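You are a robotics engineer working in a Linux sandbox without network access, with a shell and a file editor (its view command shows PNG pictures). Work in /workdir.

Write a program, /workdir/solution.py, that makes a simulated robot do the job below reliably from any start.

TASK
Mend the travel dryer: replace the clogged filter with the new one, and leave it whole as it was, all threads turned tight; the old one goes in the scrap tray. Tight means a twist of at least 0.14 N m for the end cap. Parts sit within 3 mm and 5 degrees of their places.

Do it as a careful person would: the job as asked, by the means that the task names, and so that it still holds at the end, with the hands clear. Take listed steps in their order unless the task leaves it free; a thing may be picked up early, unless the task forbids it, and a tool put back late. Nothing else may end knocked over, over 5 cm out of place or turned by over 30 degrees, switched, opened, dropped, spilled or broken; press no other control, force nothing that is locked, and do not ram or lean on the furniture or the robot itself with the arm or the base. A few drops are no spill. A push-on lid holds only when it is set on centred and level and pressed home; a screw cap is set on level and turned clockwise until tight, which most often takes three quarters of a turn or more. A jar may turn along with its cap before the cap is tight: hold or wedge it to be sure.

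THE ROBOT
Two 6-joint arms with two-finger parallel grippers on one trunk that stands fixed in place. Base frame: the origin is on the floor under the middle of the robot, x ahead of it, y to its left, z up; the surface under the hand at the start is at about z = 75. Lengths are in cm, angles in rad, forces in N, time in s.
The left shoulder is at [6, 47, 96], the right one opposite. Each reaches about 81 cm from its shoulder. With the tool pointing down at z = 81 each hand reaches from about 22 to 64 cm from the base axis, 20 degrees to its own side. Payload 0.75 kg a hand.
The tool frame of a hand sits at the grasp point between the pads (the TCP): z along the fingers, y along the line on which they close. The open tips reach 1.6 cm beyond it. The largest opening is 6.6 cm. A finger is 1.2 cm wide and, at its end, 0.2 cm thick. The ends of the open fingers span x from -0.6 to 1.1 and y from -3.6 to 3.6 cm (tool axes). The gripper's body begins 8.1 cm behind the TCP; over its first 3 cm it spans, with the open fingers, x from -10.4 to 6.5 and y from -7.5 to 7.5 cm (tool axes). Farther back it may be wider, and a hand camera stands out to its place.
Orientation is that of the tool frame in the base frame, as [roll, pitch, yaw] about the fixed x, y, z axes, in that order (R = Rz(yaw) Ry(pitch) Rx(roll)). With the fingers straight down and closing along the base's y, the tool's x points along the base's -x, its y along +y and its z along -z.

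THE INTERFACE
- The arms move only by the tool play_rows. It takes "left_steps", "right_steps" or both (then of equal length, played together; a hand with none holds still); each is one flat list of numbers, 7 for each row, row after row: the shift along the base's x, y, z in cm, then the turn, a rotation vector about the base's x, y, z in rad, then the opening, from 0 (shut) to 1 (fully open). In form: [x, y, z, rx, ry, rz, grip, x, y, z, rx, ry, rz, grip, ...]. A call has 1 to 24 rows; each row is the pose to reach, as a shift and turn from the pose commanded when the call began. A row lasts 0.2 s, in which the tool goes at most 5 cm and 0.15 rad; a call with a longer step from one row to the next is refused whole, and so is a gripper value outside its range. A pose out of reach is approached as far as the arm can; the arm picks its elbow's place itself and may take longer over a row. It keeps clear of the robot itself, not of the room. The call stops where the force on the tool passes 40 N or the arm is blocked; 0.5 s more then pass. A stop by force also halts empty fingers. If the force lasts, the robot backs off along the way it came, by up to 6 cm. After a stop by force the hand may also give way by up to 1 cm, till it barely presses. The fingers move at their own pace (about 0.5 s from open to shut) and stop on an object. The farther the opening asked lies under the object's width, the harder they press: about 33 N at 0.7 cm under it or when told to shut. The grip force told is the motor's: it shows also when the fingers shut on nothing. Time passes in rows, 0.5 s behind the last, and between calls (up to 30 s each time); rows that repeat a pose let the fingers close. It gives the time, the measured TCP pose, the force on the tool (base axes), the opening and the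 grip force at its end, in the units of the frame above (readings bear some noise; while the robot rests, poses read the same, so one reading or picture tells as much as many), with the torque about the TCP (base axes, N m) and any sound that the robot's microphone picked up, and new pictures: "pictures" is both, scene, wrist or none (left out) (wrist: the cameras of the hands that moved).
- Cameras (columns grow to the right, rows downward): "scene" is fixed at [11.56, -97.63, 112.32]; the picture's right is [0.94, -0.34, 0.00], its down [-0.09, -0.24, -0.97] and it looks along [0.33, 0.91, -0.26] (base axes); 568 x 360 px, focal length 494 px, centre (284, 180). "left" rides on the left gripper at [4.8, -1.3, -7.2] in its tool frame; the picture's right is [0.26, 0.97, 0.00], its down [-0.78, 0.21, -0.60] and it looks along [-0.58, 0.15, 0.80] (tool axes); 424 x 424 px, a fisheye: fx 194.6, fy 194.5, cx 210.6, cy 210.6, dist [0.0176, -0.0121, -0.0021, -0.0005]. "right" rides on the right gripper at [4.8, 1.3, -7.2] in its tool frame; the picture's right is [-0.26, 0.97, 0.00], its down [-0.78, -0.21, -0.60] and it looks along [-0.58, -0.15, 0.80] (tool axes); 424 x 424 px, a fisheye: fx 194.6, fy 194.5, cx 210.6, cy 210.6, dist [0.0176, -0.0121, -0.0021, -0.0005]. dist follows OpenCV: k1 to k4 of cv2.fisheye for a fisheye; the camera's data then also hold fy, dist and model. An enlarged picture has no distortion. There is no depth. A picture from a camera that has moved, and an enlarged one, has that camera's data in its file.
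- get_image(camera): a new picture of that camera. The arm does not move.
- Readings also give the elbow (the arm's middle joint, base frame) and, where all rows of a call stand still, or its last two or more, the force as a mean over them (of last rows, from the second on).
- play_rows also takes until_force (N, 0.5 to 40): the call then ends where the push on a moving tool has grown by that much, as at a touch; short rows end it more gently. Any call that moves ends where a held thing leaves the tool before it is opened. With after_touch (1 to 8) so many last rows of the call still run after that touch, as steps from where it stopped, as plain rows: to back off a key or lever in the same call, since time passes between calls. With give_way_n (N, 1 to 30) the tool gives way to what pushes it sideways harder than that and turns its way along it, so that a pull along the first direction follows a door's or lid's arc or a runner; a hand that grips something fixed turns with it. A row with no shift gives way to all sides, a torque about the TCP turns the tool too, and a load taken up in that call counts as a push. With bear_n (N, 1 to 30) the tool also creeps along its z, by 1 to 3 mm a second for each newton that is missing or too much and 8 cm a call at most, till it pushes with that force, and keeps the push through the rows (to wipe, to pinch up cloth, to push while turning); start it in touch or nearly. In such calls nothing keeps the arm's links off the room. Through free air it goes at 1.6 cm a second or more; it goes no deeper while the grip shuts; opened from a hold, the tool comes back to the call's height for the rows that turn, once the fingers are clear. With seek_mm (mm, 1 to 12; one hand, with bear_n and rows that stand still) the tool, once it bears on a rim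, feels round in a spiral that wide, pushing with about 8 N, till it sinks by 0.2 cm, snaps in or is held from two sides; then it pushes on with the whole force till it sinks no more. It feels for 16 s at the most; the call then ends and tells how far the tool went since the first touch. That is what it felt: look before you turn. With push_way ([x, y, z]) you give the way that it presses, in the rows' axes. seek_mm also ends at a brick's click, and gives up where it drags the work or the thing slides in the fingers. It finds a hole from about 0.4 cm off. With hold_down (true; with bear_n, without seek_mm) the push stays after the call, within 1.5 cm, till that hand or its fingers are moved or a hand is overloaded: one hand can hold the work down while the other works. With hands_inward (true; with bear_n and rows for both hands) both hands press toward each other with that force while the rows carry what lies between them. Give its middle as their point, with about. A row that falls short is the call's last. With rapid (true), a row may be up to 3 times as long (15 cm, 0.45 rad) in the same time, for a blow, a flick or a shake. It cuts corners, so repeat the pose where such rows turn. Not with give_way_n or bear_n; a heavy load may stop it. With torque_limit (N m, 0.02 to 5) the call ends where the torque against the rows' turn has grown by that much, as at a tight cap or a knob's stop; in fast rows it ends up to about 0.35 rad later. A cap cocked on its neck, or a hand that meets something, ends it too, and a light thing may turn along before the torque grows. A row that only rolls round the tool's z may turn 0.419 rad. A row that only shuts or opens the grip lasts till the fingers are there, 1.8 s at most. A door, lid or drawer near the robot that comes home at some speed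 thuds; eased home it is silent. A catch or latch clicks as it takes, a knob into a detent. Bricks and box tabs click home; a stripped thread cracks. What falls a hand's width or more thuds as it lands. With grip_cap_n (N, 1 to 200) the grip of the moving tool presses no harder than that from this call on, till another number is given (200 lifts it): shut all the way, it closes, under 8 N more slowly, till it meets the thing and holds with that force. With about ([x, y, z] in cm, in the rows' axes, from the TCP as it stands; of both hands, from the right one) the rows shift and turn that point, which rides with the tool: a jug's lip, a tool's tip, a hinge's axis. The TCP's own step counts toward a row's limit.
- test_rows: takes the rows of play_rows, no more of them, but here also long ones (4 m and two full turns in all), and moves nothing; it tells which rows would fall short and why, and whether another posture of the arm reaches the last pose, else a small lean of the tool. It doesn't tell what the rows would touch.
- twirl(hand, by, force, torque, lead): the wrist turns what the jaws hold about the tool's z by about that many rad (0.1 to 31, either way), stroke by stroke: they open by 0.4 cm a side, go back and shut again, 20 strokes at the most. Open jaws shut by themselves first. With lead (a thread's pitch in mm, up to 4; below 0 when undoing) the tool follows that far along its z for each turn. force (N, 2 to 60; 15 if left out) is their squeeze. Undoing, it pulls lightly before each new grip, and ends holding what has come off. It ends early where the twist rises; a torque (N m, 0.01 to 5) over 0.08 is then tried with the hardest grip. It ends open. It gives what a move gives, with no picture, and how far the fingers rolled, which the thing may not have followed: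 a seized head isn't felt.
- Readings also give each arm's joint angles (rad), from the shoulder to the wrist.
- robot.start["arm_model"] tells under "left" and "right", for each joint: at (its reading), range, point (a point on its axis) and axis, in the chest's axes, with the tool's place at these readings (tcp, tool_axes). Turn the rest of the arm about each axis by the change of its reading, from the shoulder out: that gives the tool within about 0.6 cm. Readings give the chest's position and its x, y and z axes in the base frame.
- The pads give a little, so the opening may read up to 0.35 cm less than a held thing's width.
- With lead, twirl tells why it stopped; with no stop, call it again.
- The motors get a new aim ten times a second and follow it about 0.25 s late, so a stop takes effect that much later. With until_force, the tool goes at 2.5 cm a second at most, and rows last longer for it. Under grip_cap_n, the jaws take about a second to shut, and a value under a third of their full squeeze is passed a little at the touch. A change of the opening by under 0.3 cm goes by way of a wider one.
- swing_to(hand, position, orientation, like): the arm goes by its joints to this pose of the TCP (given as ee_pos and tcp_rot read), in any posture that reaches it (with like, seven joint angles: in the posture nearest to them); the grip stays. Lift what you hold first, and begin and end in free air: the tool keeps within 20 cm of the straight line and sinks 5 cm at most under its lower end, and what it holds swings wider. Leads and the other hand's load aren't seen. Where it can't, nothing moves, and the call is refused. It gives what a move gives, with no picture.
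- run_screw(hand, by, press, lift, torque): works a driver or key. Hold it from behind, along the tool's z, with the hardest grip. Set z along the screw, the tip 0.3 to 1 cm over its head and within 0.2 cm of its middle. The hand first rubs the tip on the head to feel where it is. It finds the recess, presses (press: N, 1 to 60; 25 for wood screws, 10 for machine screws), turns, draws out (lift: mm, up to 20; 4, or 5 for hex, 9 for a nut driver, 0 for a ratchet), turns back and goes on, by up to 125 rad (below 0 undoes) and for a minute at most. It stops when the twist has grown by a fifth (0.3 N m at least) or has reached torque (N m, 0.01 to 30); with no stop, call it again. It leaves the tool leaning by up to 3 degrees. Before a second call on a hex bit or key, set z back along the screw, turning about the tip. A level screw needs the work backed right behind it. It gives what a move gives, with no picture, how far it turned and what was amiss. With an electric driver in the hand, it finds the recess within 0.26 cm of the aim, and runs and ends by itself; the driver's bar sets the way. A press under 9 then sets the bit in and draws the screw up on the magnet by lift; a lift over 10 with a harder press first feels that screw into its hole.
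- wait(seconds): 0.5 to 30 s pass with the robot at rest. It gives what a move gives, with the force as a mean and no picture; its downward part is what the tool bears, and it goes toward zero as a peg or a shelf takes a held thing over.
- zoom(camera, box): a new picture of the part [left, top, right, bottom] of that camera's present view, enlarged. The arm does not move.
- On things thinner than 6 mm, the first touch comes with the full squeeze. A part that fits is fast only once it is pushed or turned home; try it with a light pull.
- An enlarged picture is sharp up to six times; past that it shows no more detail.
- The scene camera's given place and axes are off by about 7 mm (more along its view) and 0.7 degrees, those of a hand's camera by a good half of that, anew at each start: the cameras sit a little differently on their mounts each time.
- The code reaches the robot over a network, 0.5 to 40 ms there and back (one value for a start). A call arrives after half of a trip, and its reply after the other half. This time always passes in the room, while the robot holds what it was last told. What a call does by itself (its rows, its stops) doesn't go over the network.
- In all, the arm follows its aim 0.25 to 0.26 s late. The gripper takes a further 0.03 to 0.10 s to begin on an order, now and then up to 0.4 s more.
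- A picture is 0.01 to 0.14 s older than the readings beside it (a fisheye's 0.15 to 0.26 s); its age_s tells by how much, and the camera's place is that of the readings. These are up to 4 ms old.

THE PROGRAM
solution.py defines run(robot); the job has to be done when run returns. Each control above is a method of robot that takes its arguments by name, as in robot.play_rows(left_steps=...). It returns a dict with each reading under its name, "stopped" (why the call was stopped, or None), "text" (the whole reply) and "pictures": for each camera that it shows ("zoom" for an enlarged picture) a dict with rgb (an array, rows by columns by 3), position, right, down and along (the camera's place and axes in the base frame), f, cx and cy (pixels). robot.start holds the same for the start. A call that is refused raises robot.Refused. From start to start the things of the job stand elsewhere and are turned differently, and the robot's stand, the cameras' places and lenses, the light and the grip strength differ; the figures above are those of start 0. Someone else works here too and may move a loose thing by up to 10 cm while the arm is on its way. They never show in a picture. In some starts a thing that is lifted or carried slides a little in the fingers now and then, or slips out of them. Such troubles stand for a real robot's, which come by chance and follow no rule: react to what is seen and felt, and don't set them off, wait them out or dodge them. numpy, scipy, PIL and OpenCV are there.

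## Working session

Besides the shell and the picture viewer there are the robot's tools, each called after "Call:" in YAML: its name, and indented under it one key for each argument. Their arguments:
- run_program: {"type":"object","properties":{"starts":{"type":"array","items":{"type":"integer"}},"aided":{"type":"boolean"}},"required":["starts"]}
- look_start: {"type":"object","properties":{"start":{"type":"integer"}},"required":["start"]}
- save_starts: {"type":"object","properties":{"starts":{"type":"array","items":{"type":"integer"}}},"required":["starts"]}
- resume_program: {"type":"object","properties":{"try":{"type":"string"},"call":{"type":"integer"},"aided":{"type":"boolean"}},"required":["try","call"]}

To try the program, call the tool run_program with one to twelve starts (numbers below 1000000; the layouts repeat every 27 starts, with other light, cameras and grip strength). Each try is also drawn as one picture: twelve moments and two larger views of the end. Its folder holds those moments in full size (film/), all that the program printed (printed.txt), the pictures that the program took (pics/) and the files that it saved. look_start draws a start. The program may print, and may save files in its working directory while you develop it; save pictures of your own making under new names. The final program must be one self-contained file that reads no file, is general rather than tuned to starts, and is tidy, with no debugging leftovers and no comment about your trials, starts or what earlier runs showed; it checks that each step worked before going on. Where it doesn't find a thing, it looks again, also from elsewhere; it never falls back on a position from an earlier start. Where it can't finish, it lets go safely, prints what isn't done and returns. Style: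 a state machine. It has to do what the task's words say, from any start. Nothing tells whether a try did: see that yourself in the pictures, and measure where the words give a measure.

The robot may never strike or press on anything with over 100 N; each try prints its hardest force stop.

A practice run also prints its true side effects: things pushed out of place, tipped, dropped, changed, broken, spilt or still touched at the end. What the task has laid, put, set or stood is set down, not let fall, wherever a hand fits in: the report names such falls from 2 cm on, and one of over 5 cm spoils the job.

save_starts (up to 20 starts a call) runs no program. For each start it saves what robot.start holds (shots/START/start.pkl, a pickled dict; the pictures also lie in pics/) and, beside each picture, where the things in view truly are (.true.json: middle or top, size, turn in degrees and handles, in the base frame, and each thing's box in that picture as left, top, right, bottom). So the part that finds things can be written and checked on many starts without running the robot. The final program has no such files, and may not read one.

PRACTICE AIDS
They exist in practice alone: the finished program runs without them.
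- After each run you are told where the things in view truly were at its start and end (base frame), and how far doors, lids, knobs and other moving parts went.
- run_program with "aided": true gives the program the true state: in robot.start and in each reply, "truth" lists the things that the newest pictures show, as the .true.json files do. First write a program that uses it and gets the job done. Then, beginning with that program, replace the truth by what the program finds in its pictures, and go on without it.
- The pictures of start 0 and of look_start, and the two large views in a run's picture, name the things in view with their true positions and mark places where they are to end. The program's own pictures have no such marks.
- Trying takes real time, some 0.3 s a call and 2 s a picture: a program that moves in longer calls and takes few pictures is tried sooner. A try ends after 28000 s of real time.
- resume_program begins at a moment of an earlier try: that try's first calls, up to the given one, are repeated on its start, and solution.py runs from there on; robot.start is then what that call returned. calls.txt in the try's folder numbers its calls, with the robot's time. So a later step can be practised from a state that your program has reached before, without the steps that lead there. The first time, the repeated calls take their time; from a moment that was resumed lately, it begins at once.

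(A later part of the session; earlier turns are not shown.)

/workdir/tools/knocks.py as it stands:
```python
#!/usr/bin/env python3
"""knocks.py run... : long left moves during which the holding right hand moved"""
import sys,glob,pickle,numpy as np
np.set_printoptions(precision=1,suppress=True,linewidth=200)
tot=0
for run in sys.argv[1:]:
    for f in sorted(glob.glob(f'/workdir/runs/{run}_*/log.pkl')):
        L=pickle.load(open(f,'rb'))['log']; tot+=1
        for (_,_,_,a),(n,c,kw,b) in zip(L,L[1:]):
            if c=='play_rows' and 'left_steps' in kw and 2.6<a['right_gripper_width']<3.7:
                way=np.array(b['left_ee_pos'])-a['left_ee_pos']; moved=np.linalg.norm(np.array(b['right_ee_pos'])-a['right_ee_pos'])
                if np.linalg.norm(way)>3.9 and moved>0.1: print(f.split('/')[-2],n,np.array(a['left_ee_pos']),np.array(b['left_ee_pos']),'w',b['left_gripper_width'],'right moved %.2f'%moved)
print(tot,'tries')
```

Call:
run_program:
  starts: [3,47731,11,56828]

```text
start 3: the program ran to its end; ended at 252 s after 139 calls; force stops 0; side effects: hd body is still touched; picture: runs/049_start3/film.png
truly, at the start (base frame, cm): cordless travel dryer middle [28.7, -2.5, 83.4], turned -131.0 degrees; new filter middle [37.1, 15.0, 76.5], turned 44.0 degrees; end cap middle [31.3, 0.4, 92.5], turned -131.0 degrees; scrap tray top [31.5, -26.4, 75.4], turned -114.0 degrees; scrap tray middle [31.5, -26.4, 76.4], turned -114.0 degrees; old toothbrush middle [51.0, -3.5, 75.8], turned -10.0 degrees; brush-cleaning rake middle [50.1, 3.0, 75.7], turned 10.0 degrees; sponge middle [50.0, 20.0, 76.6]; dryer leaflet middle [66.5, -28.5, 88.3], turned -90.0 degrees
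truly, at the end (base frame, cm): cordless travel dryer middle [28.5, -2.5, 83.4], turned -130.0 degrees; new filter middle [37.1, 15.0, 76.5], turned 44.0 degrees; mesh cage middle [37.6, 23.9, 75.9], turned -101.0 degrees; end cap middle [29.0, 20.2, 76.7], turned -41.0 degrees; clogged filter middle [31.0, 0.6, 91.9], turned -126.0 degrees; sponge middle [50.0, 20.0, 76.6]; scrap tray middle [31.5, -26.4, 76.4], turned -114.0 degrees; lilac hairbrush middle [55.6, 11.0, 76.4], turned 3.0 degrees; hair dryer plug middle [52.8, 42.5, 79.1], turned -90.0 degrees; brush-cleaning rake middle [50.1, 3.0, 75.7], turned 10.0 degrees; plastic cup middle [65.5, 20.0, 80.0], turned -90.0 degrees; old toothbrush middle [51.0, -3.5, 75.8], turned -10.0 degrees; spray bottle middle [69.0, 44.5, 88.5], turned 0.0 degrees; spray bottle trigger middle [65.3, 44.5, 97.5], turned to -0.0 degrees (shut 0.0, open 20.0); hair dryer middle [71.7, 31.2, 78.5], turned -90.0 degrees; hair dryer cord middle [52.7, 47.8, 50.6]
truly, parts that move: spray bottle trigger turns from 0 (shut) to 20 (open) degrees: -0 at the start, -0 to -0 on the way, -0 at the end
#106 SKEWED 120
#139 cage is off
#139 Done

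start 47731: the program ran to its end; ended at 228 s after 127 calls; force stops 0; side effects: hd body is still touched; picture: runs/049_start47731/film.png
truly, at the start (base frame, cm): cordless travel dryer middle [35.3, 6.5, 83.4], turned -104.0 degrees; new filter middle [40.2, 25.7, 76.5], turned 86.0 degrees; end cap middle [36.2, 10.3, 92.5], turned -104.0 degrees; scrap tray top [35.9, -14.0, 75.4], turned -66.0 degrees; scrap tray middle [35.9, -14.0, 76.4], turned -66.0 degrees; brush-cleaning rake middle [55.1, 13.0, 75.7], turned 10.0 degrees; old toothbrush middle [56.0, 6.5, 75.8], turned -10.0 degrees; sponge middle [55.0, 30.0, 76.6]
truly, at the end (base frame, cm): cordless travel dryer middle [35.1, 6.6, 83.4], turned -103.0 degrees; new filter middle [40.2, 25.7, 76.5], turned 86.0 degrees; mesh cage middle [40.5, 36.6, 75.9], turned -94.0 degrees; end cap middle [33.9, 30.1, 76.7], turned 5.0 degrees; clogged filter middle [35.9, 10.4, 91.9], turned -90.0 degrees; scrap tray top [35.9, -14.0, 75.4], turned -66.0 degrees; sponge middle [55.0, 30.0, 76.6]; top left table drawer middle [40.6, 33.6, 61.9], slid to 0.0 (shut 0.0, open 34.4); scrap tray middle [35.9, -14.0, 76.4], turned -66.0 degrees; hair dryer plug middle [57.8, 52.5, 79.1], turned -90.0 degrees; old toothbrush middle [56.0, 6.5, 75.8], turned -10.0 degrees; lilac hairbrush middle [60.6, 21.0, 76.4], turned 3.0 degrees; brush-cleaning rake middle [55.1, 13.0, 75.7], turned 10.0 degrees; centre table drawer middle [40.6, -10.5, 61.8], slid to 0.0 (shut 0.0, open 34.4); plastic cup middle [70.5, 30.0, 80.0], turned -90.0 degrees; spray bottle middle [74.0, 54.5, 88.5], turned 0.0 degrees
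truly, parts that move: spray bottle trigger turns from 0 (shut) to 20 (open) degrees: -0 at the start, -0 to -0 on the way, -0 at the end; centre table drawer slides from 0 (shut) to 344 (open) mm: 0 at the start, 0 to 0 on the way, 0 at the end; top left table drawer slides from 0 (shut) to 344 (open) mm: 0 at the start, 0 to 0 on the way, 0 at the end
#104 SKEWED 57
#127 cage is off
#127 Done

start 11: the program ran to its end; ended at 260 s after 148 calls; force stops 0; side effects: hd body is still touched; picture: runs/049_start11/film.png
truly, at the start (base frame, cm): cordless travel dryer middle [25.3, 1.5, 83.4], turned -84.0 degrees; new filter middle [38.4, 3.2, 76.5], turned -167.0 degrees; end cap middle [24.9, 5.4, 92.5], turned -84.0 degrees; scrap tray top [27.0, -20.1, 75.4], turned -108.0 degrees; scrap tray middle [27.0, -20.1, 76.4], turned -108.0 degrees; sponge middle [50.0, 20.0, 76.6]; old toothbrush middle [51.0, -3.5, 75.8], turned -10.0 degrees; brush-cleaning rake middle [50.1, 3.0, 75.7], turned 10.0 degrees; lilac hairbrush middle [55.6, 11.0, 76.4], turned 3.0 degrees; dryer leaflet middle [66.5, -28.5, 88.3], turned -90.0 degrees; hair dryer plug middle [52.8, 42.5, 79.1], turned -90.0 degrees; plastic cup middle [65.5, 20.0, 80.0], turned -90.0 degrees
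truly, at the end (base frame, cm): cordless travel dryer middle [25.1, 1.7, 83.4], turned -82.0 degrees; new filter middle [38.4, 3.2, 76.5], turned -167.0 degrees; mesh cage middle [27.4, 32.3, 75.9], turned -117.0 degrees; end cap middle [29.3, 23.0, 76.7], turned 32.0 degrees; clogged filter middle [24.7, 5.6, 91.9], turned -71.0 degrees; scrap tray top [27.0, -20.1, 75.4], turned -108.0 degrees; scrap tray middle [27.0, -20.1, 76.4], turned -108.0 degrees; old toothbrush middle [51.0, -3.5, 75.8], turned -10.0 degrees; brush-cleaning rake middle [50.1, 3.0, 75.7], turned 10.0 degrees; sponge middle [50.0, 20.0, 76.6]; lilac hairbrush middle [55.6, 11.0, 76.4], turned 3.0 degrees
truly, parts that move: spray bottle trigger turns from 0 (shut) to 20 (open) degrees: -0 at the start, -0 to -0 on the way, -0 at the end
#104 SKEWED 332
#148 cage is off
#148 Done

start 56828: the program ran to its end; ended at 243 s after 135 calls; force stops 0; side effects: hd body is still touched; picture: runs/049_start56828/film.png
truly, at the start (base frame, cm): cordless travel dryer middle [31.8, 11.8, 83.4], turned -77.0 degrees; new filter middle [30.1, 30.8, 76.5], turned -141.0 degrees; end cap middle [30.9, 15.6, 92.5], turned -77.0 degrees; scrap tray top [34.5, -12.1, 75.4], turned -109.0 degrees; pink hairbrush middle [62.9, -51.8, 76.4], turned -5.0 degrees; mint hairbrush middle [62.6, -39.8, 76.4], turned 6.0 degrees; flat hair tangle middle [66.7, -39.5, 78.2]; long hair tangle middle [67.4, -51.7, 78.2]; round hair tangle middle [70.6, -38.8, 78.2]; small hair tangle middle [71.6, -52.6, 78.2]; scrap tray middle [34.5, -12.1, 76.4], turned -109.0 degrees
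truly, at the end (base frame, cm): cordless travel dryer middle [31.8, 11.8, 83.4], turned -77.0 degrees; new filter middle [30.1, 30.8, 76.5], turned -141.0 degrees; mesh cage middle [38.1, 39.1, 75.9], turned -2.0 degrees; end cap middle [37.2, 29.6, 76.7], turned 48.0 degrees; clogged filter middle [30.9, 15.7, 91.9], turned -53.0 degrees; sponge middle [50.0, 35.0, 76.6]; scrap tray middle [34.5, -12.1, 76.4], turned -109.0 degrees; old toothbrush middle [51.0, 11.5, 75.8], turned -10.0 degrees; lilac hairbrush middle [55.6, 26.0, 76.4], turned 3.0 degrees; brush-cleaning rake middle [50.1, 18.0, 75.7], turned 10.0 degrees; hair dryer plug middle [52.8, 57.5, 79.1], turned -90.0 degrees; plastic cup middle [65.5, 35.0, 80.0], turned -90.0 degrees; dryer leaflet middle [66.5, -13.5, 88.3], turned -90.0 degrees; spray bottle middle [69.0, 59.5, 88.5], turned 0.0 degrees; spray bottle trigger middle [65.3, 59.5, 97.5], turned to -0.0 degrees (shut 0.0, open 20.0); hair dryer middle [71.7, 46.2, 78.5], turned -90.0 degrees
truly, parts that move: spray bottle trigger turns from 0 (shut) to 20 (open) degrees: -0 at the start, -0 to -0 on the way, -0 at the end
#104 SKEWED 76
#135 cage is off
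#135 Done
```

```bash
cd /workdir; ls runs | tail -20; grep -n "clear_askew\|lift_askew\|see rim" runs/049_*/debug.txt | cut -c1-200 | head -40; wc -l src/*.py
```

```text
043_start11
043_start3
043_start47731
043_start5
044_start47731
045_start11
045_start3
045_start5
046_start11
046_start3
046_start5
047_start168786
047_start5
048_start11
048_start168786
048_start5
049_start11
049_start3
049_start47731
049_start56828
runs/049_start11/debug.txt:77:  #110 see rim: [24.81  5.48 94.19] d=[-0.29 -0.19  0.02] tilt=[ -9.4 -19.3] share=0.79 
runs/049_start11/debug.txt:78:  #110 see rim: [24.81  5.49 94.19] d=[-0.29 -0.19  0.03] tilt=[ -9.2 -18.9] share=0.76 
runs/049_start11/debug.txt:79:  #110 see rim: [24.88  5.48 93.94] d=[-0.23 -0.2  -0.22] tilt=[-11.8 -17.1] share=0.86 
runs/049_start11/debug.txt:80:  #110 see rim: [24.64  5.7  94.31] d=[-0.46  0.03  0.15] tilt=[-7.4  3.6] share=0.65 
runs/049_start11/debug.txt:81:  #110 see rim: [24.74  5.68 93.89] d=[-0.36 -0.   -0.27] tilt=[-31.3  11.2] share=0.88 
runs/049_start11/debug.txt:82:  #110 see rim: [24.74  5.68 93.89] d=[-0.37 -0.   -0.27] tilt=[-31.5  11.1] share=0.89 
runs/049_start11/debug.txt:83:  #110 see rim: [24.88  5.48 93.94] d=[-0.23 -0.2  -0.23] tilt=[-11.9 -17.1] share=0.88 
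runs/049_start11/debug.txt:84:  #110 see rim: [24.81  5.48 94.19] d=[-0.29 -0.2   0.03] tilt=[ -9.5 -19.5] share=0.86 
runs/049_start11/debug.txt:86:clear_askew_part #111 t=203
runs/049_start11/debug.txt:91:  #115 see rim: [24.8   5.52 94.21] d=[-0.28 -0.13  0.05] tilt=[-11.4 -13.8] share=0.78 
runs/049_start11/debug.txt:92:  #115 see rim: [24.8   5.52 94.22] d=[-0.28 -0.14  0.06] tilt=[ -7.9 -17. ] share=0.67 
runs/049_start11/debug.txt:93:  #115 see rim: [24.88  5.5  93.93] d=[-0.2  -0.16 -0.23] tilt=[-11.6 -17.4] share=0.85 
runs/049_start11/debug.txt:94:  #115 see rim: [24.88  5.5  93.93] d=[-0.2  -0.16 -0.23] tilt=[-11.6 -17.4] share=0.82 
runs/049_start11/debug.txt:95:  #115 see rim: [24.88  5.5  93.93] d=[-0.2  -0.16 -0.23] tilt=[-11.6 -17.4] share=0.86 
runs/049_start11/debug.txt:96:  #115 see rim: [24.78  5.62 93.91] d=[-0.3  -0.04 -0.26] tilt=[-29.9   4. ] share=0.78 
runs/049_start11/debug.txt:97:  #115 see rim: [24.88  5.5  93.93] d=[-0.2  -0.16 -0.23] tilt=[-11.7 -17.4] share=0.83 
runs/049_start11/debug.txt:98:  #115 see rim: [24.84  5.47 94.11] d=[-0.24 -0.19 -0.05] tilt=[-12.4 -17.5] share=0.81 
runs/049_start11/debug.txt:100:lift_askew #116 t=208 mesh cage mesh cage
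runs/049_start3/debug.txt:83:  #115 see rim: [30.5   0.64 94.86] d=[-0.86  0.02  1.15] tilt=[-0.1 -1.6] share=0.85 
runs/049_start3/debug.txt:84:  #115 see rim: [30.48  0.64 94.88] d=[-0.88  0.02  1.18] tilt=[ 0.8 -1.7] share=0.82 
runs/049_start3/debug.txt:85:  #115 see rim: [30.45  0.65 94.93] d=[-0.91  0.03  1.22] tilt=[ 1.8 -1.3] share=0.78 
runs/049_start3/debug.txt:86:  #115 see rim: [30.51  0.64 94.77] d=[-0.85  0.02  1.06] tilt=[0.6 0. ] share=1.00 
runs/049_start3/debug.txt:87:  #115 see rim: [30.51  0.64 94.77] d=[-0.85  0.02  1.06] tilt=[0.6 0.1] share=1.00 
runs/049_start3/debug.txt:88:  #115 see rim: [30.51  0.64 94.77] d=[-0.85  0.02  1.06] tilt=[0.6 0.1] share=1.00 
runs/049_start3/debug.txt:89:  #115 see rim: [30.49  0.64 94.86] d=[-0.87  0.02  1.16] tilt=[ 0.2 -1.6] share=0.79 
runs/049_start3/debug.txt:90:  #115 see rim: [30.52  0.64 94.82] d=[-0.84  0.02  1.11] tilt=[-1.1 -1.2] share=0.83 
runs/049_start3/debug.txt:92:  #117 see rim: [30.47  0.66 94.88] d=[0.36 0.04 1.17] tilt=[ 0.6 -1.9] share=0.81 
runs/049_start3/debug.txt:93:  #117 see rim: [30.47  0.66 94.88] d=[0.36 0.04 1.17] tilt=[ 0.7 -1.9] share=0.79 
runs/049_start3/debug.txt:94:  #117 see rim: [30.45  0.66 94.92] d=[0.34 0.04 1.21] tilt=[ 1.7 -1.7] share=0.82 
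runs/049_start3/debug.txt:95:  #117 see rim: [30.45  0.66 94.92] d=[0.34 0.04 1.21] tilt=[ 1.8 -1.6] share=0.81 
runs/049_start3/debug.txt:96:  #117 see rim: [30.51  0.65 94.76] d=[0.4  0.04 1.05] tilt=[ 0.6 -0. ] share=0.99 
runs/049_start3/debug.txt:97:  #117 see rim: [30.49  0.66 94.84] d=[0.38 0.04 1.13] tilt=[-0.4 -1.7] share=0.82 
runs/049_start3/debug.txt:98:  #117 see rim: [30.48  0.66 94.87] d=[0.37 0.04 1.16] tilt=[ 0.4 -1.8] share=0.81 
runs/049_start3/debug.txt:99:  #117 see rim: [30.51  0.66 94.81] d=[0.4  0.04 1.1 ] tilt=[-1.1 -1.4] share=0.83 
runs/049_start3/debug.txt:101:  #119 see rim: [29.83  0.6  94.23] d=[0.97 0.07 0.52] tilt=[-7.4 -3.4] share=0.44 
runs/049_start3/debug.txt:102:  #119 see rim: [29.82  0.6  94.33] d=[0.96 0.07 0.63] tilt=[-11.3  -6.4] share=0.40 
runs/049_start3/debug.txt:103:  #119 see rim: [29.86  0.63 93.83] d=[1.   0.09 0.12] tilt=[ 2.9 -2.6] share=0.42 
runs/049_start3/debug.txt:104:  #119 see rim: [29.84  0.6  94.15] d=[0.98 0.07 0.44] tilt=[-5.1  1.3] share=0.44 
runs/049_start3/debug.txt:105:  #119 see rim: [29.59  0.59 95.32] d=[0.73 0.05 1.61] tilt=[-15.3  14. ] share=0.40 
runs/049_start3/debug.txt:106:  #119 see rim: [29.83  0.6  94.25] d=[0.97 0.07 0.54] tilt=[-10.5   3.4] share=0.39 
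    70 src/a_geom.py
   169 src/b_arm.py
    65 src/base0.py
   258 src/c_vision.py
   214 src/d_things.py
   116 src/dbg.py
    45 src/drops.py
    63 src/e_eye.py
    28 src/exp1.py
    25 src/exp10.py
     3 src/exp11.py
    17 src/exp12.py
    13 src/exp13.py
    22 src/exp14.py
     5 src/exp15.py
    23 src/exp2.py
    15 src/exp3.py
    10 src/exp4.py
    14 src/exp5.py
    32 src/exp6.py
    27 src/exp7.py
    18 src/exp8.py
    18 src/exp9.py
    51 src/expc.py
   175 src/f_hand.py
   177 src/g_bench.py
   281 src/h_moves.py
   212 src/i_job.py
  2166 total
```

```bash
cd /workdir; python tools/lifts.py 049; python tools/knocks.py 048 049; cat tools/b.sh
```

```text
0.48 049_start56828 [+31.00 +16.00] [+0.47 +0.09 +0.95] [+0.35 +0.18 +1.54] [+0.11 +0.24 +2.13] [+0.14 -0.07 +2.85] [+0.03 -0.19 +3.15]
0.35 049_start47731 [+35.00 +10.00] [+0.34 +0.10 +0.93] [+0.27 +0.08 +1.72] [+0.06 -0.14 +2.36] [+0.01 -0.11 +2.82] [-0.12 +0.17 +3.42]
0.28 049_start11 [+25.00  +6.00] [+0.21 +0.00 +0.68] [+0.28 -0.04 +1.25] [-0.01 +0.06 +1.91] [+0.08 -0.11 +2.57] [+0.05 -0.03 +2.95]
0.22 049_start3 [+31.00  +1.00] [+0.09 +0.08 +0.91] [+0.22 -0.01 +1.40] [+0.11 +0.03 +1.69] [+0.11 +0.05 +2.35] [-0.12 +0.03 +2.58]
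4 [+0.24 +0.32 +0.44]
7 tries
#!/bin/bash
# build an experiment: b.sh exp_file
cd /workdir; cat src/[a-z]_*.py src/dbg.py "$@" > solution.py; python3 -m py_compile solution.py
```

```bash
cd /workdir; for s in 3 47731 11 56828; do echo "== $s"; grep -v "see rim\|travel" runs/049_start$s/debug.txt | tail -32 | cut -c1-170; done; cat src/exp14.py
```

```text
== 3
    #101 t=186 l {'grip_cap_n': 32} p=[31.02  0.94 93.86] F=[6.1, -10.4, 1.8] T=[0.12, -0.02, 0.03] w=4.62 gf=32.9 j6=1.045 
SKEWED 120
inspect #107 t=201
topmost #107 t=201
  #110 see mesh cage: [31.19  0.71 93.5 ] d=[0.   0.01 0.09] tilt=[-0.5 -0.1] share=0.76 
  #111 see empty neck: [30.22  0.61 93.  ] d=[-0.44 -0.26  1.49] tilt=[0.5 1.7] share=0.40 
  #112 see empty neck: [30.85  0.67 94.11] d=[-1.22  0.16  2.6 ] tilt=[0.4 0. ] share=1.00 
  #113 see empty neck: [30.09  0.75 91.28] d=[ 0.74  0.15 -0.23] tilt=[ 3.5 -0.1] share=0.21 
  #114 see filter in the neck: [30.67  0.65 94.64] d=[-0.69  0.04  1.53] tilt=[-1.  -0.6] share=0.52 
  #116 see filter in the neck: [29.92  0.6  94.23] d=[-0.19 -0.02  1.12] tilt=[-10.8  -0.6] share=0.42 
  #118 see filter in the neck: [29.02  0.39 93.22] d=[ 0.16 -0.14  0.11] tilt=[-3.8 -0.3] share=0.24 
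remove_cage #119 t=204
hold #119 t=204
  #122 see mesh cage: [31.19  0.69 93.47] d=[-0.01 -0.02  0.06] tilt=[-0.6 -0.2] share=0.87 
    lean left [ 0.1 -0.7  0. ] [31.12  0.67 93.47]
  #124 see mesh cage: [31.2   0.64 93.48] d=[ 0.08 -0.03  0.  ] tilt=[-0.1  0.1] share=0.82 
  #126 see mesh cage: [31.17  0.66 93.46] d=[-0.02  0.02 -0.01] tilt=[ 0.1 -0. ] share=0.80 
  #128 see mesh cage: [31.22  0.65 93.46] d=[ 0.04 -0.01 -0.  ] tilt=[0.7 0.2] share=0.74 
    #129 t=230 l {'grip_cap_n': 32} p=[31.06  0.88 93.94] F=[-1.6, 0.1, -0.9] T=[-0.09, -0.08, -0.01] w=4.62 gf=32.9 j6=1.04 
lift_off #129 t=230 left filter in the neck
  #131 see mesh cage: [31.23  0.74 97.4 ] d=[-0.04  0.02  0.06] tilt=[ 0.8 -0.1] share=0.83 
    load True [-0.12  0.02  0.42] [-0.8 -0.3] 4.62
park #131 t=233
  #135 see mesh cage: [37.74 24.29 81.46] d=[ 0.06  0.03 -0.32] tilt=[-0.6  0. ] share=0.74 
  #135 see mesh cage: [37.74 24.29 81.45] d=[0.07 0.03 0.28] tilt=[-0.6  0. ] share=0.72 
  #135 see mesh cage: [37.87 24.39 81.36] d=[ 0.2   0.13 -0.01] tilt=[0.6 1.4] share=0.54 
  #135 see mesh cage: [37.44 24.06 82.78] d=[-0.23 -0.2   1.41] tilt=[-10.7  -8. ] share=0.48 
    load True [-0.18  0.03  0.74] [-1.2 -0.2] 4.62
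    #137 t=248 l {'bear_n': 4, 'push_way': [0, 0, -1]} p=[37.73 23.99 77.39] F=[-1.5, 1.0, 4.7] T=[0.11, 0.07, 0.02] w=4.62 gf=33.1 j6=1.066 
cage is off
Done: take out the clogged filter; put it in the scrap tray; put in the new filter and the mesh cage, and turn the end cap tight; take the hands clear
cpu 56 calls 139
== 47731
    load True [ 0.03  0.01 -0.52] [ 0.  -0.4] 5.79
park #78 t=150
  #83 see end cap: [33.9  30.11 82.26] d=[ 0. -0. -0.] tilt=[ 0.1 -0.2] share=0.90 
    load True [ 0.03  0.01 -0.52] [ 0.1 -0.4] 5.79
    #85 t=162 l {'bear_n': 4, 'push_way': [0, 0, -1]} p=[34.04 29.87 77.99] F=[-1.2, 0.4, 7.4] T=[0.16, 0.04, 0.02] w=5.79 gf=29.5 j6=-0.241 
  #92 see mesh cage: [35.31 10.25 93.81] d=[ 0.13 -0.1   0.3 ] tilt=[-0.7  0.1] share=0.87 
    lean left [ 5.2 -3.  -0. ] [35.23 10.26 93.82]
  #94 see mesh cage: [35.27 10.27 93.77] d=[ 0.04  0.01 -0.06] tilt=[-0.2 -0.1] share=0.84 
  #96 see mesh cage: [35.31 10.27 93.82] d=[ 0.04 -0.    0.06] tilt=[0.5 0.1] share=0.77 
  #98 see mesh cage: [35.3  10.28 93.8 ] d=[-0.01  0.01 -0.03] tilt=[ 0.5 -0.1] share=0.78 
    #99 t=182 l {'grip_cap_n': 32} p=[35.22 10.29 94.  ] F=[-1.9, 1.9, -0.6] T=[-0.12, -0.02, 0.02] w=4.67 gf=30.1 j6=0.77 
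SKEWED 57
inspect #106 t=196
topmost #106 t=196
  #109 see mesh cage: [35.33 10.16 93.76] d=[-0.06  0.05  0.25] tilt=[-0.2  0.1] share=0.82 
remove_cage #109 t=199
hold #109 t=199
  #112 see mesh cage: [35.38 10.03 93.8 ] d=[-0.12  0.04  0.28] tilt=[-0.3  0.3] share=0.79 
    lean left [ 5.3 -3.1 -0. ] [35.34 10.06 93.8 ]
  #114 see mesh cage: [35.42 10.08 93.82] d=[0.07 0.02 0.02] tilt=[-0.4 -0.2] share=0.82 
  #116 see mesh cage: [35.5  10.02 93.8 ] d=[ 0.09 -0.06 -0.01] tilt=[0.3 0.1] share=0.80 
    #117 t=209 l {'grip_cap_n': 32} p=[35.58 10.07 94.03] F=[5.7, -6.2, 3.3] T=[0.05, 0.14, -0.07] w=4.65 gf=29.9 j6=0.764 
lift_off #117 t=209 left filter in the neck
  #119 see mesh cage: [35.35 10.13 97.03] d=[-0.02  0.01  0.02] tilt=[ 1.1 -0.9] share=0.93 
    load True [0.1  0.01 0.21] [-0.7 -0.4] 4.65
park #119 t=212
  #123 see mesh cage: [40.54 36.46 81.58] d=[-0.   -0.    0.01] tilt=[-0.9  0.9] share=0.86 
    load True [0.1  0.01 0.2 ] [-0.7 -0.4] 4.65
    #125 t=224 l {'bear_n': 4, 'push_way': [0, 0, -1]} p=[40.92 36.56 77.06] F=[-6.4, 0.9, 6.9] T=[0.11, 0.06, 0.04] w=4.63 gf=30.0 j6=0.019 
cage is off
Done: take out the clogged filter; put it in the scrap tray; put in the new filter and the mesh cage, and turn the end cap tight; take the hands clear
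cpu 35 calls 127
== 11
  #98 see mesh cage: [25.27  6.01 93.63] d=[ 0.01 -0.03 -0.01] tilt=[ 0.8 -0.4] share=0.79 
    #99 t=184 l {'grip_cap_n': 32} p=[25.28  6.2  94.11] F=[0.7, -5.3, 2.1] T=[0.13, -0.01, 0.08] w=4.7 gf=26.0 j6=1.056 
SKEWED 332
inspect #106 t=200
topmost #106 t=200
  #109 see mesh cage: [24.96  5.59 93.95] d=[-0.14 -0.09  0.38] tilt=[-9.6 -4.1] share=0.35 
  #111 see mesh cage: [24.75  5.49 94.16] d=[-0.13  0.01  0.23] tilt=[-12.2 -17.4] share=0.88 
clear_askew_part #111 t=203
hold #111 t=203
topmost #111 t=203
  #114 see mesh cage: [24.65  5.55 94.32] d=[-0.42 -0.11  0.76] tilt=[0.4 0.1] share=0.41 
  #116 see mesh cage: [24.76  5.5  94.14] d=[-0.12  0.    0.21] tilt=[-12.2 -17.5] share=0.84 
lift_askew #116 t=208 mesh cage mesh cage
  #119 see mesh cage: [24.88  5.47 94.44] d=[ 0.12 -0.02  0.3 ] tilt=[-12.2 -17.4] share=0.82 
  #121 see mesh cage: [24.9   5.48 94.36] d=[ 0.02  0.01 -0.08] tilt=[-12.4 -17.4] share=0.77 
  #123 see mesh cage: [24.94  5.43 94.38] d=[ 0.04 -0.05  0.01] tilt=[-12.3 -17.2] share=0.78 
  #126 see mesh cage: [24.87  5.51 94.45] d=[-0.07  0.07  0.07] tilt=[-11.9 -17.5] share=0.84 
  #129 see mesh cage: [24.86  5.55 94.44] d=[-0.01  0.05 -0.01] tilt=[-11.9 -17.6] share=0.81 
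    #130 t=230 l {'grip_cap_n': 32} p=[24.74  5.4  94.86] F=[-1.5, 4.3, -0.6] T=[-0.15, -0.06, -0.16] w=4.67 gf=25.8 j6=1.283 
park #132 t=236
  #136 see mesh cage: [27.76 32.69 81.7 ] d=[-0.    0.04  0.02] tilt=[1.2 1.9] share=0.91 
    load True [-0.    0.02  0.44] [-0.1  0.8] 4.67
    #138 t=248 l {'bear_n': 4, 'push_way': [0, 0, -1]} p=[27.42 32.47 77.47] F=[-0.7, 0.6, 3.3] T=[0.05, 0.09, -0.02] w=4.67 gf=25.9 j6=-0.124 
inspect #140 t=251
topmost #140 t=251
  #145 see empty neck: [24.97  5.97 92.22] d=[-0.84 -0.19  0.56] tilt=[ 0.3 -0. ] share=0.46 
  #146 see empty neck: [24.24  5.6  92.98] d=[-0.33 -0.09  1.32] tilt=[ 5.9 -2. ] share=0.35 
  #147 see empty neck: [23.21  5.03 91.54] d=[ 0.07 -0.37 -0.12] tilt=[-3.1 -0.8] share=0.19 
  #148 see filter in the neck: [25.27  5.92 93.29] d=[ 0.17 -0.01  0.03] tilt=[0.3 0.3] share=0.88 
cage is off
Done: take out the clogged filter; put it in the scrap tray; put in the new filter and the mesh cage, and turn the end cap tight; take the hands clear
cpu 48 calls 148
== 56828
  #98 see mesh cage: [31.18 16.36 93.49] d=[-0.   -0.1  -0.01] tilt=[0.6 0.3] share=0.86 
    #99 t=180 l {'grip_cap_n': 32} p=[31.11 16.26 93.77] F=[0.5, -1.3, 0.1] T=[-0.03, -0.1, 0.05] w=4.59 gf=29.7 j6=0.923 
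SKEWED 76
inspect #105 t=193
topmost #105 t=193
  #108 see mesh cage: [31.87 15.86 93.53] d=[-0.14 -0.    0.28] tilt=[-0.6  0.2] share=0.77 
  #109 see empty neck: [30.7  15.83 93.29] d=[-0.95 -0.06  1.94] tilt=[0.3 0.3] share=0.38 
  #110 see empty neck: [29.29 15.64 92.14] d=[-0.65 -0.05  0.79] tilt=[-1.4  0.7] share=0.17 
  #111 see empty neck: [31.45 15.85 94.22] d=[-1.53  0.25  2.87] tilt=[0.3 0.3] share=0.92 
  #112 see filter in the neck: [30.91 15.8  94.2 ] d=[-0.26  0.03  1.26] tilt=[-3.4 -0.1] share=0.47 
  #114 see filter in the neck: [29.42 15.75 92.73] d=[-0.23  0.15 -0.21] tilt=[-5.6  1. ] share=0.23 
  #116 see filter in the neck: [31.07 15.93 94.87] d=[-1.3  -0.43  1.93] tilt=[1.8 0.3] share=0.52 
remove_cage #117 t=196
hold #117 t=196
  #120 see mesh cage: [31.85 16.01 93.44] d=[0.24 0.06 0.2 ] tilt=[-0.7  0.1] share=0.84 
    lean left [-4.9  3.2  0. ] [31.78 16.02 93.45]
  #122 see mesh cage: [31.79 15.99 93.47] d=[ 0.01 -0.03  0.02] tilt=[0.1 0.1] share=0.78 
  #124 see mesh cage: [31.78 15.97 93.49] d=[-0.02 -0.03  0.02] tilt=[0.8 0.1] share=0.75 
    #125 t=221 l {'grip_cap_n': 32} p=[31.7  15.97 93.96] F=[1.3, -0.5, 0.2] T=[0.09, -0.01, -0.02] w=4.6 gf=30.1 j6=0.915 
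lift_off #125 t=221 left filter in the neck
  #127 see mesh cage: [31.81 16.06 96.92] d=[0.   0.02 0.02] tilt=[ 1.1 -0.6] share=0.87 
    load True [-0.08  0.02  0.45] [-1.   0.1] 4.6
park #127 t=225
  #131 see mesh cage: [38.56 38.8  81.66] d=[ 0.02  0.02 -0.04] tilt=[-1.8 -2. ] share=0.74 
  #131 see mesh cage: [38.56 38.8  81.66] d=[0.02 0.02 0.56] tilt=[-1.8 -2. ] share=0.73 
  #131 see mesh cage: [38.91 38.94 81.67] d=[0.37 0.16 0.37] tilt=[7.6 2.2] share=0.35 
  #131 see mesh cage: [38.44 38.6  82.54] d=[-0.11 -0.18  1.24] tilt=[ -8.8 -13.8] share=0.43 
    load True [-0.1   0.02  0.49] [0.3 0.5] 4.6
    #133 t=240 l {'bear_n': 4, 'push_way': [0, 0, -1]} p=[38.43 38.93 77.24] F=[-2.6, 1.2, 5.4] T=[0.02, 0.24, -0.03] w=4.6 gf=29.9 j6=1.244 
cage is off
Done: take out the clogged filter; put it in the scrap tray; put in the new filter and the mesh cage, and turn the end cap tight; take the hands clear
cpu 54 calls 135


_inspect = Job.inspect
SKEWED = []
def inspect(self):
    if CAP in self.on_table and not SKEWED:
        SKEWED.append(1); hand = self.left
        self.grip_on_dryer(hand, CAGE, CAGE)
        top, rot = hand.load_pose(); way = (abs(self.link.robot.start["left_ee_pos"][0]) * 7777) % 6.283
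        side = np.cross(heading(way), UP); pivot = hand.load_foot() + 2.4 * side; p0, R0 = hand.position, hand.rotation
        for angle, push in ((0.2, 0.0), (0.40, 0.15), (0.42, 0.3)):
            tip = turn(angle * heading(way))
            hand.glide(pivot + tip @ (p0 - pivot) + push * side, tip @ R0, pace=0.3, spin_pace=0.03)
        hand.load = None; hand.set_opening(FULL_OPENING)
        hand.glide(hand.position + 4 * tip[:, 2], hand.rotation, pace=0.8)
        print("SKEWED", round(math.degrees(way)))
        self.rest(hand)
    return _inspect(self)
Job.inspect = inspect
def remove_old_filter(self):
    print("cage is off"); return None
Job.remove_old_filter = remove_old_filter
```

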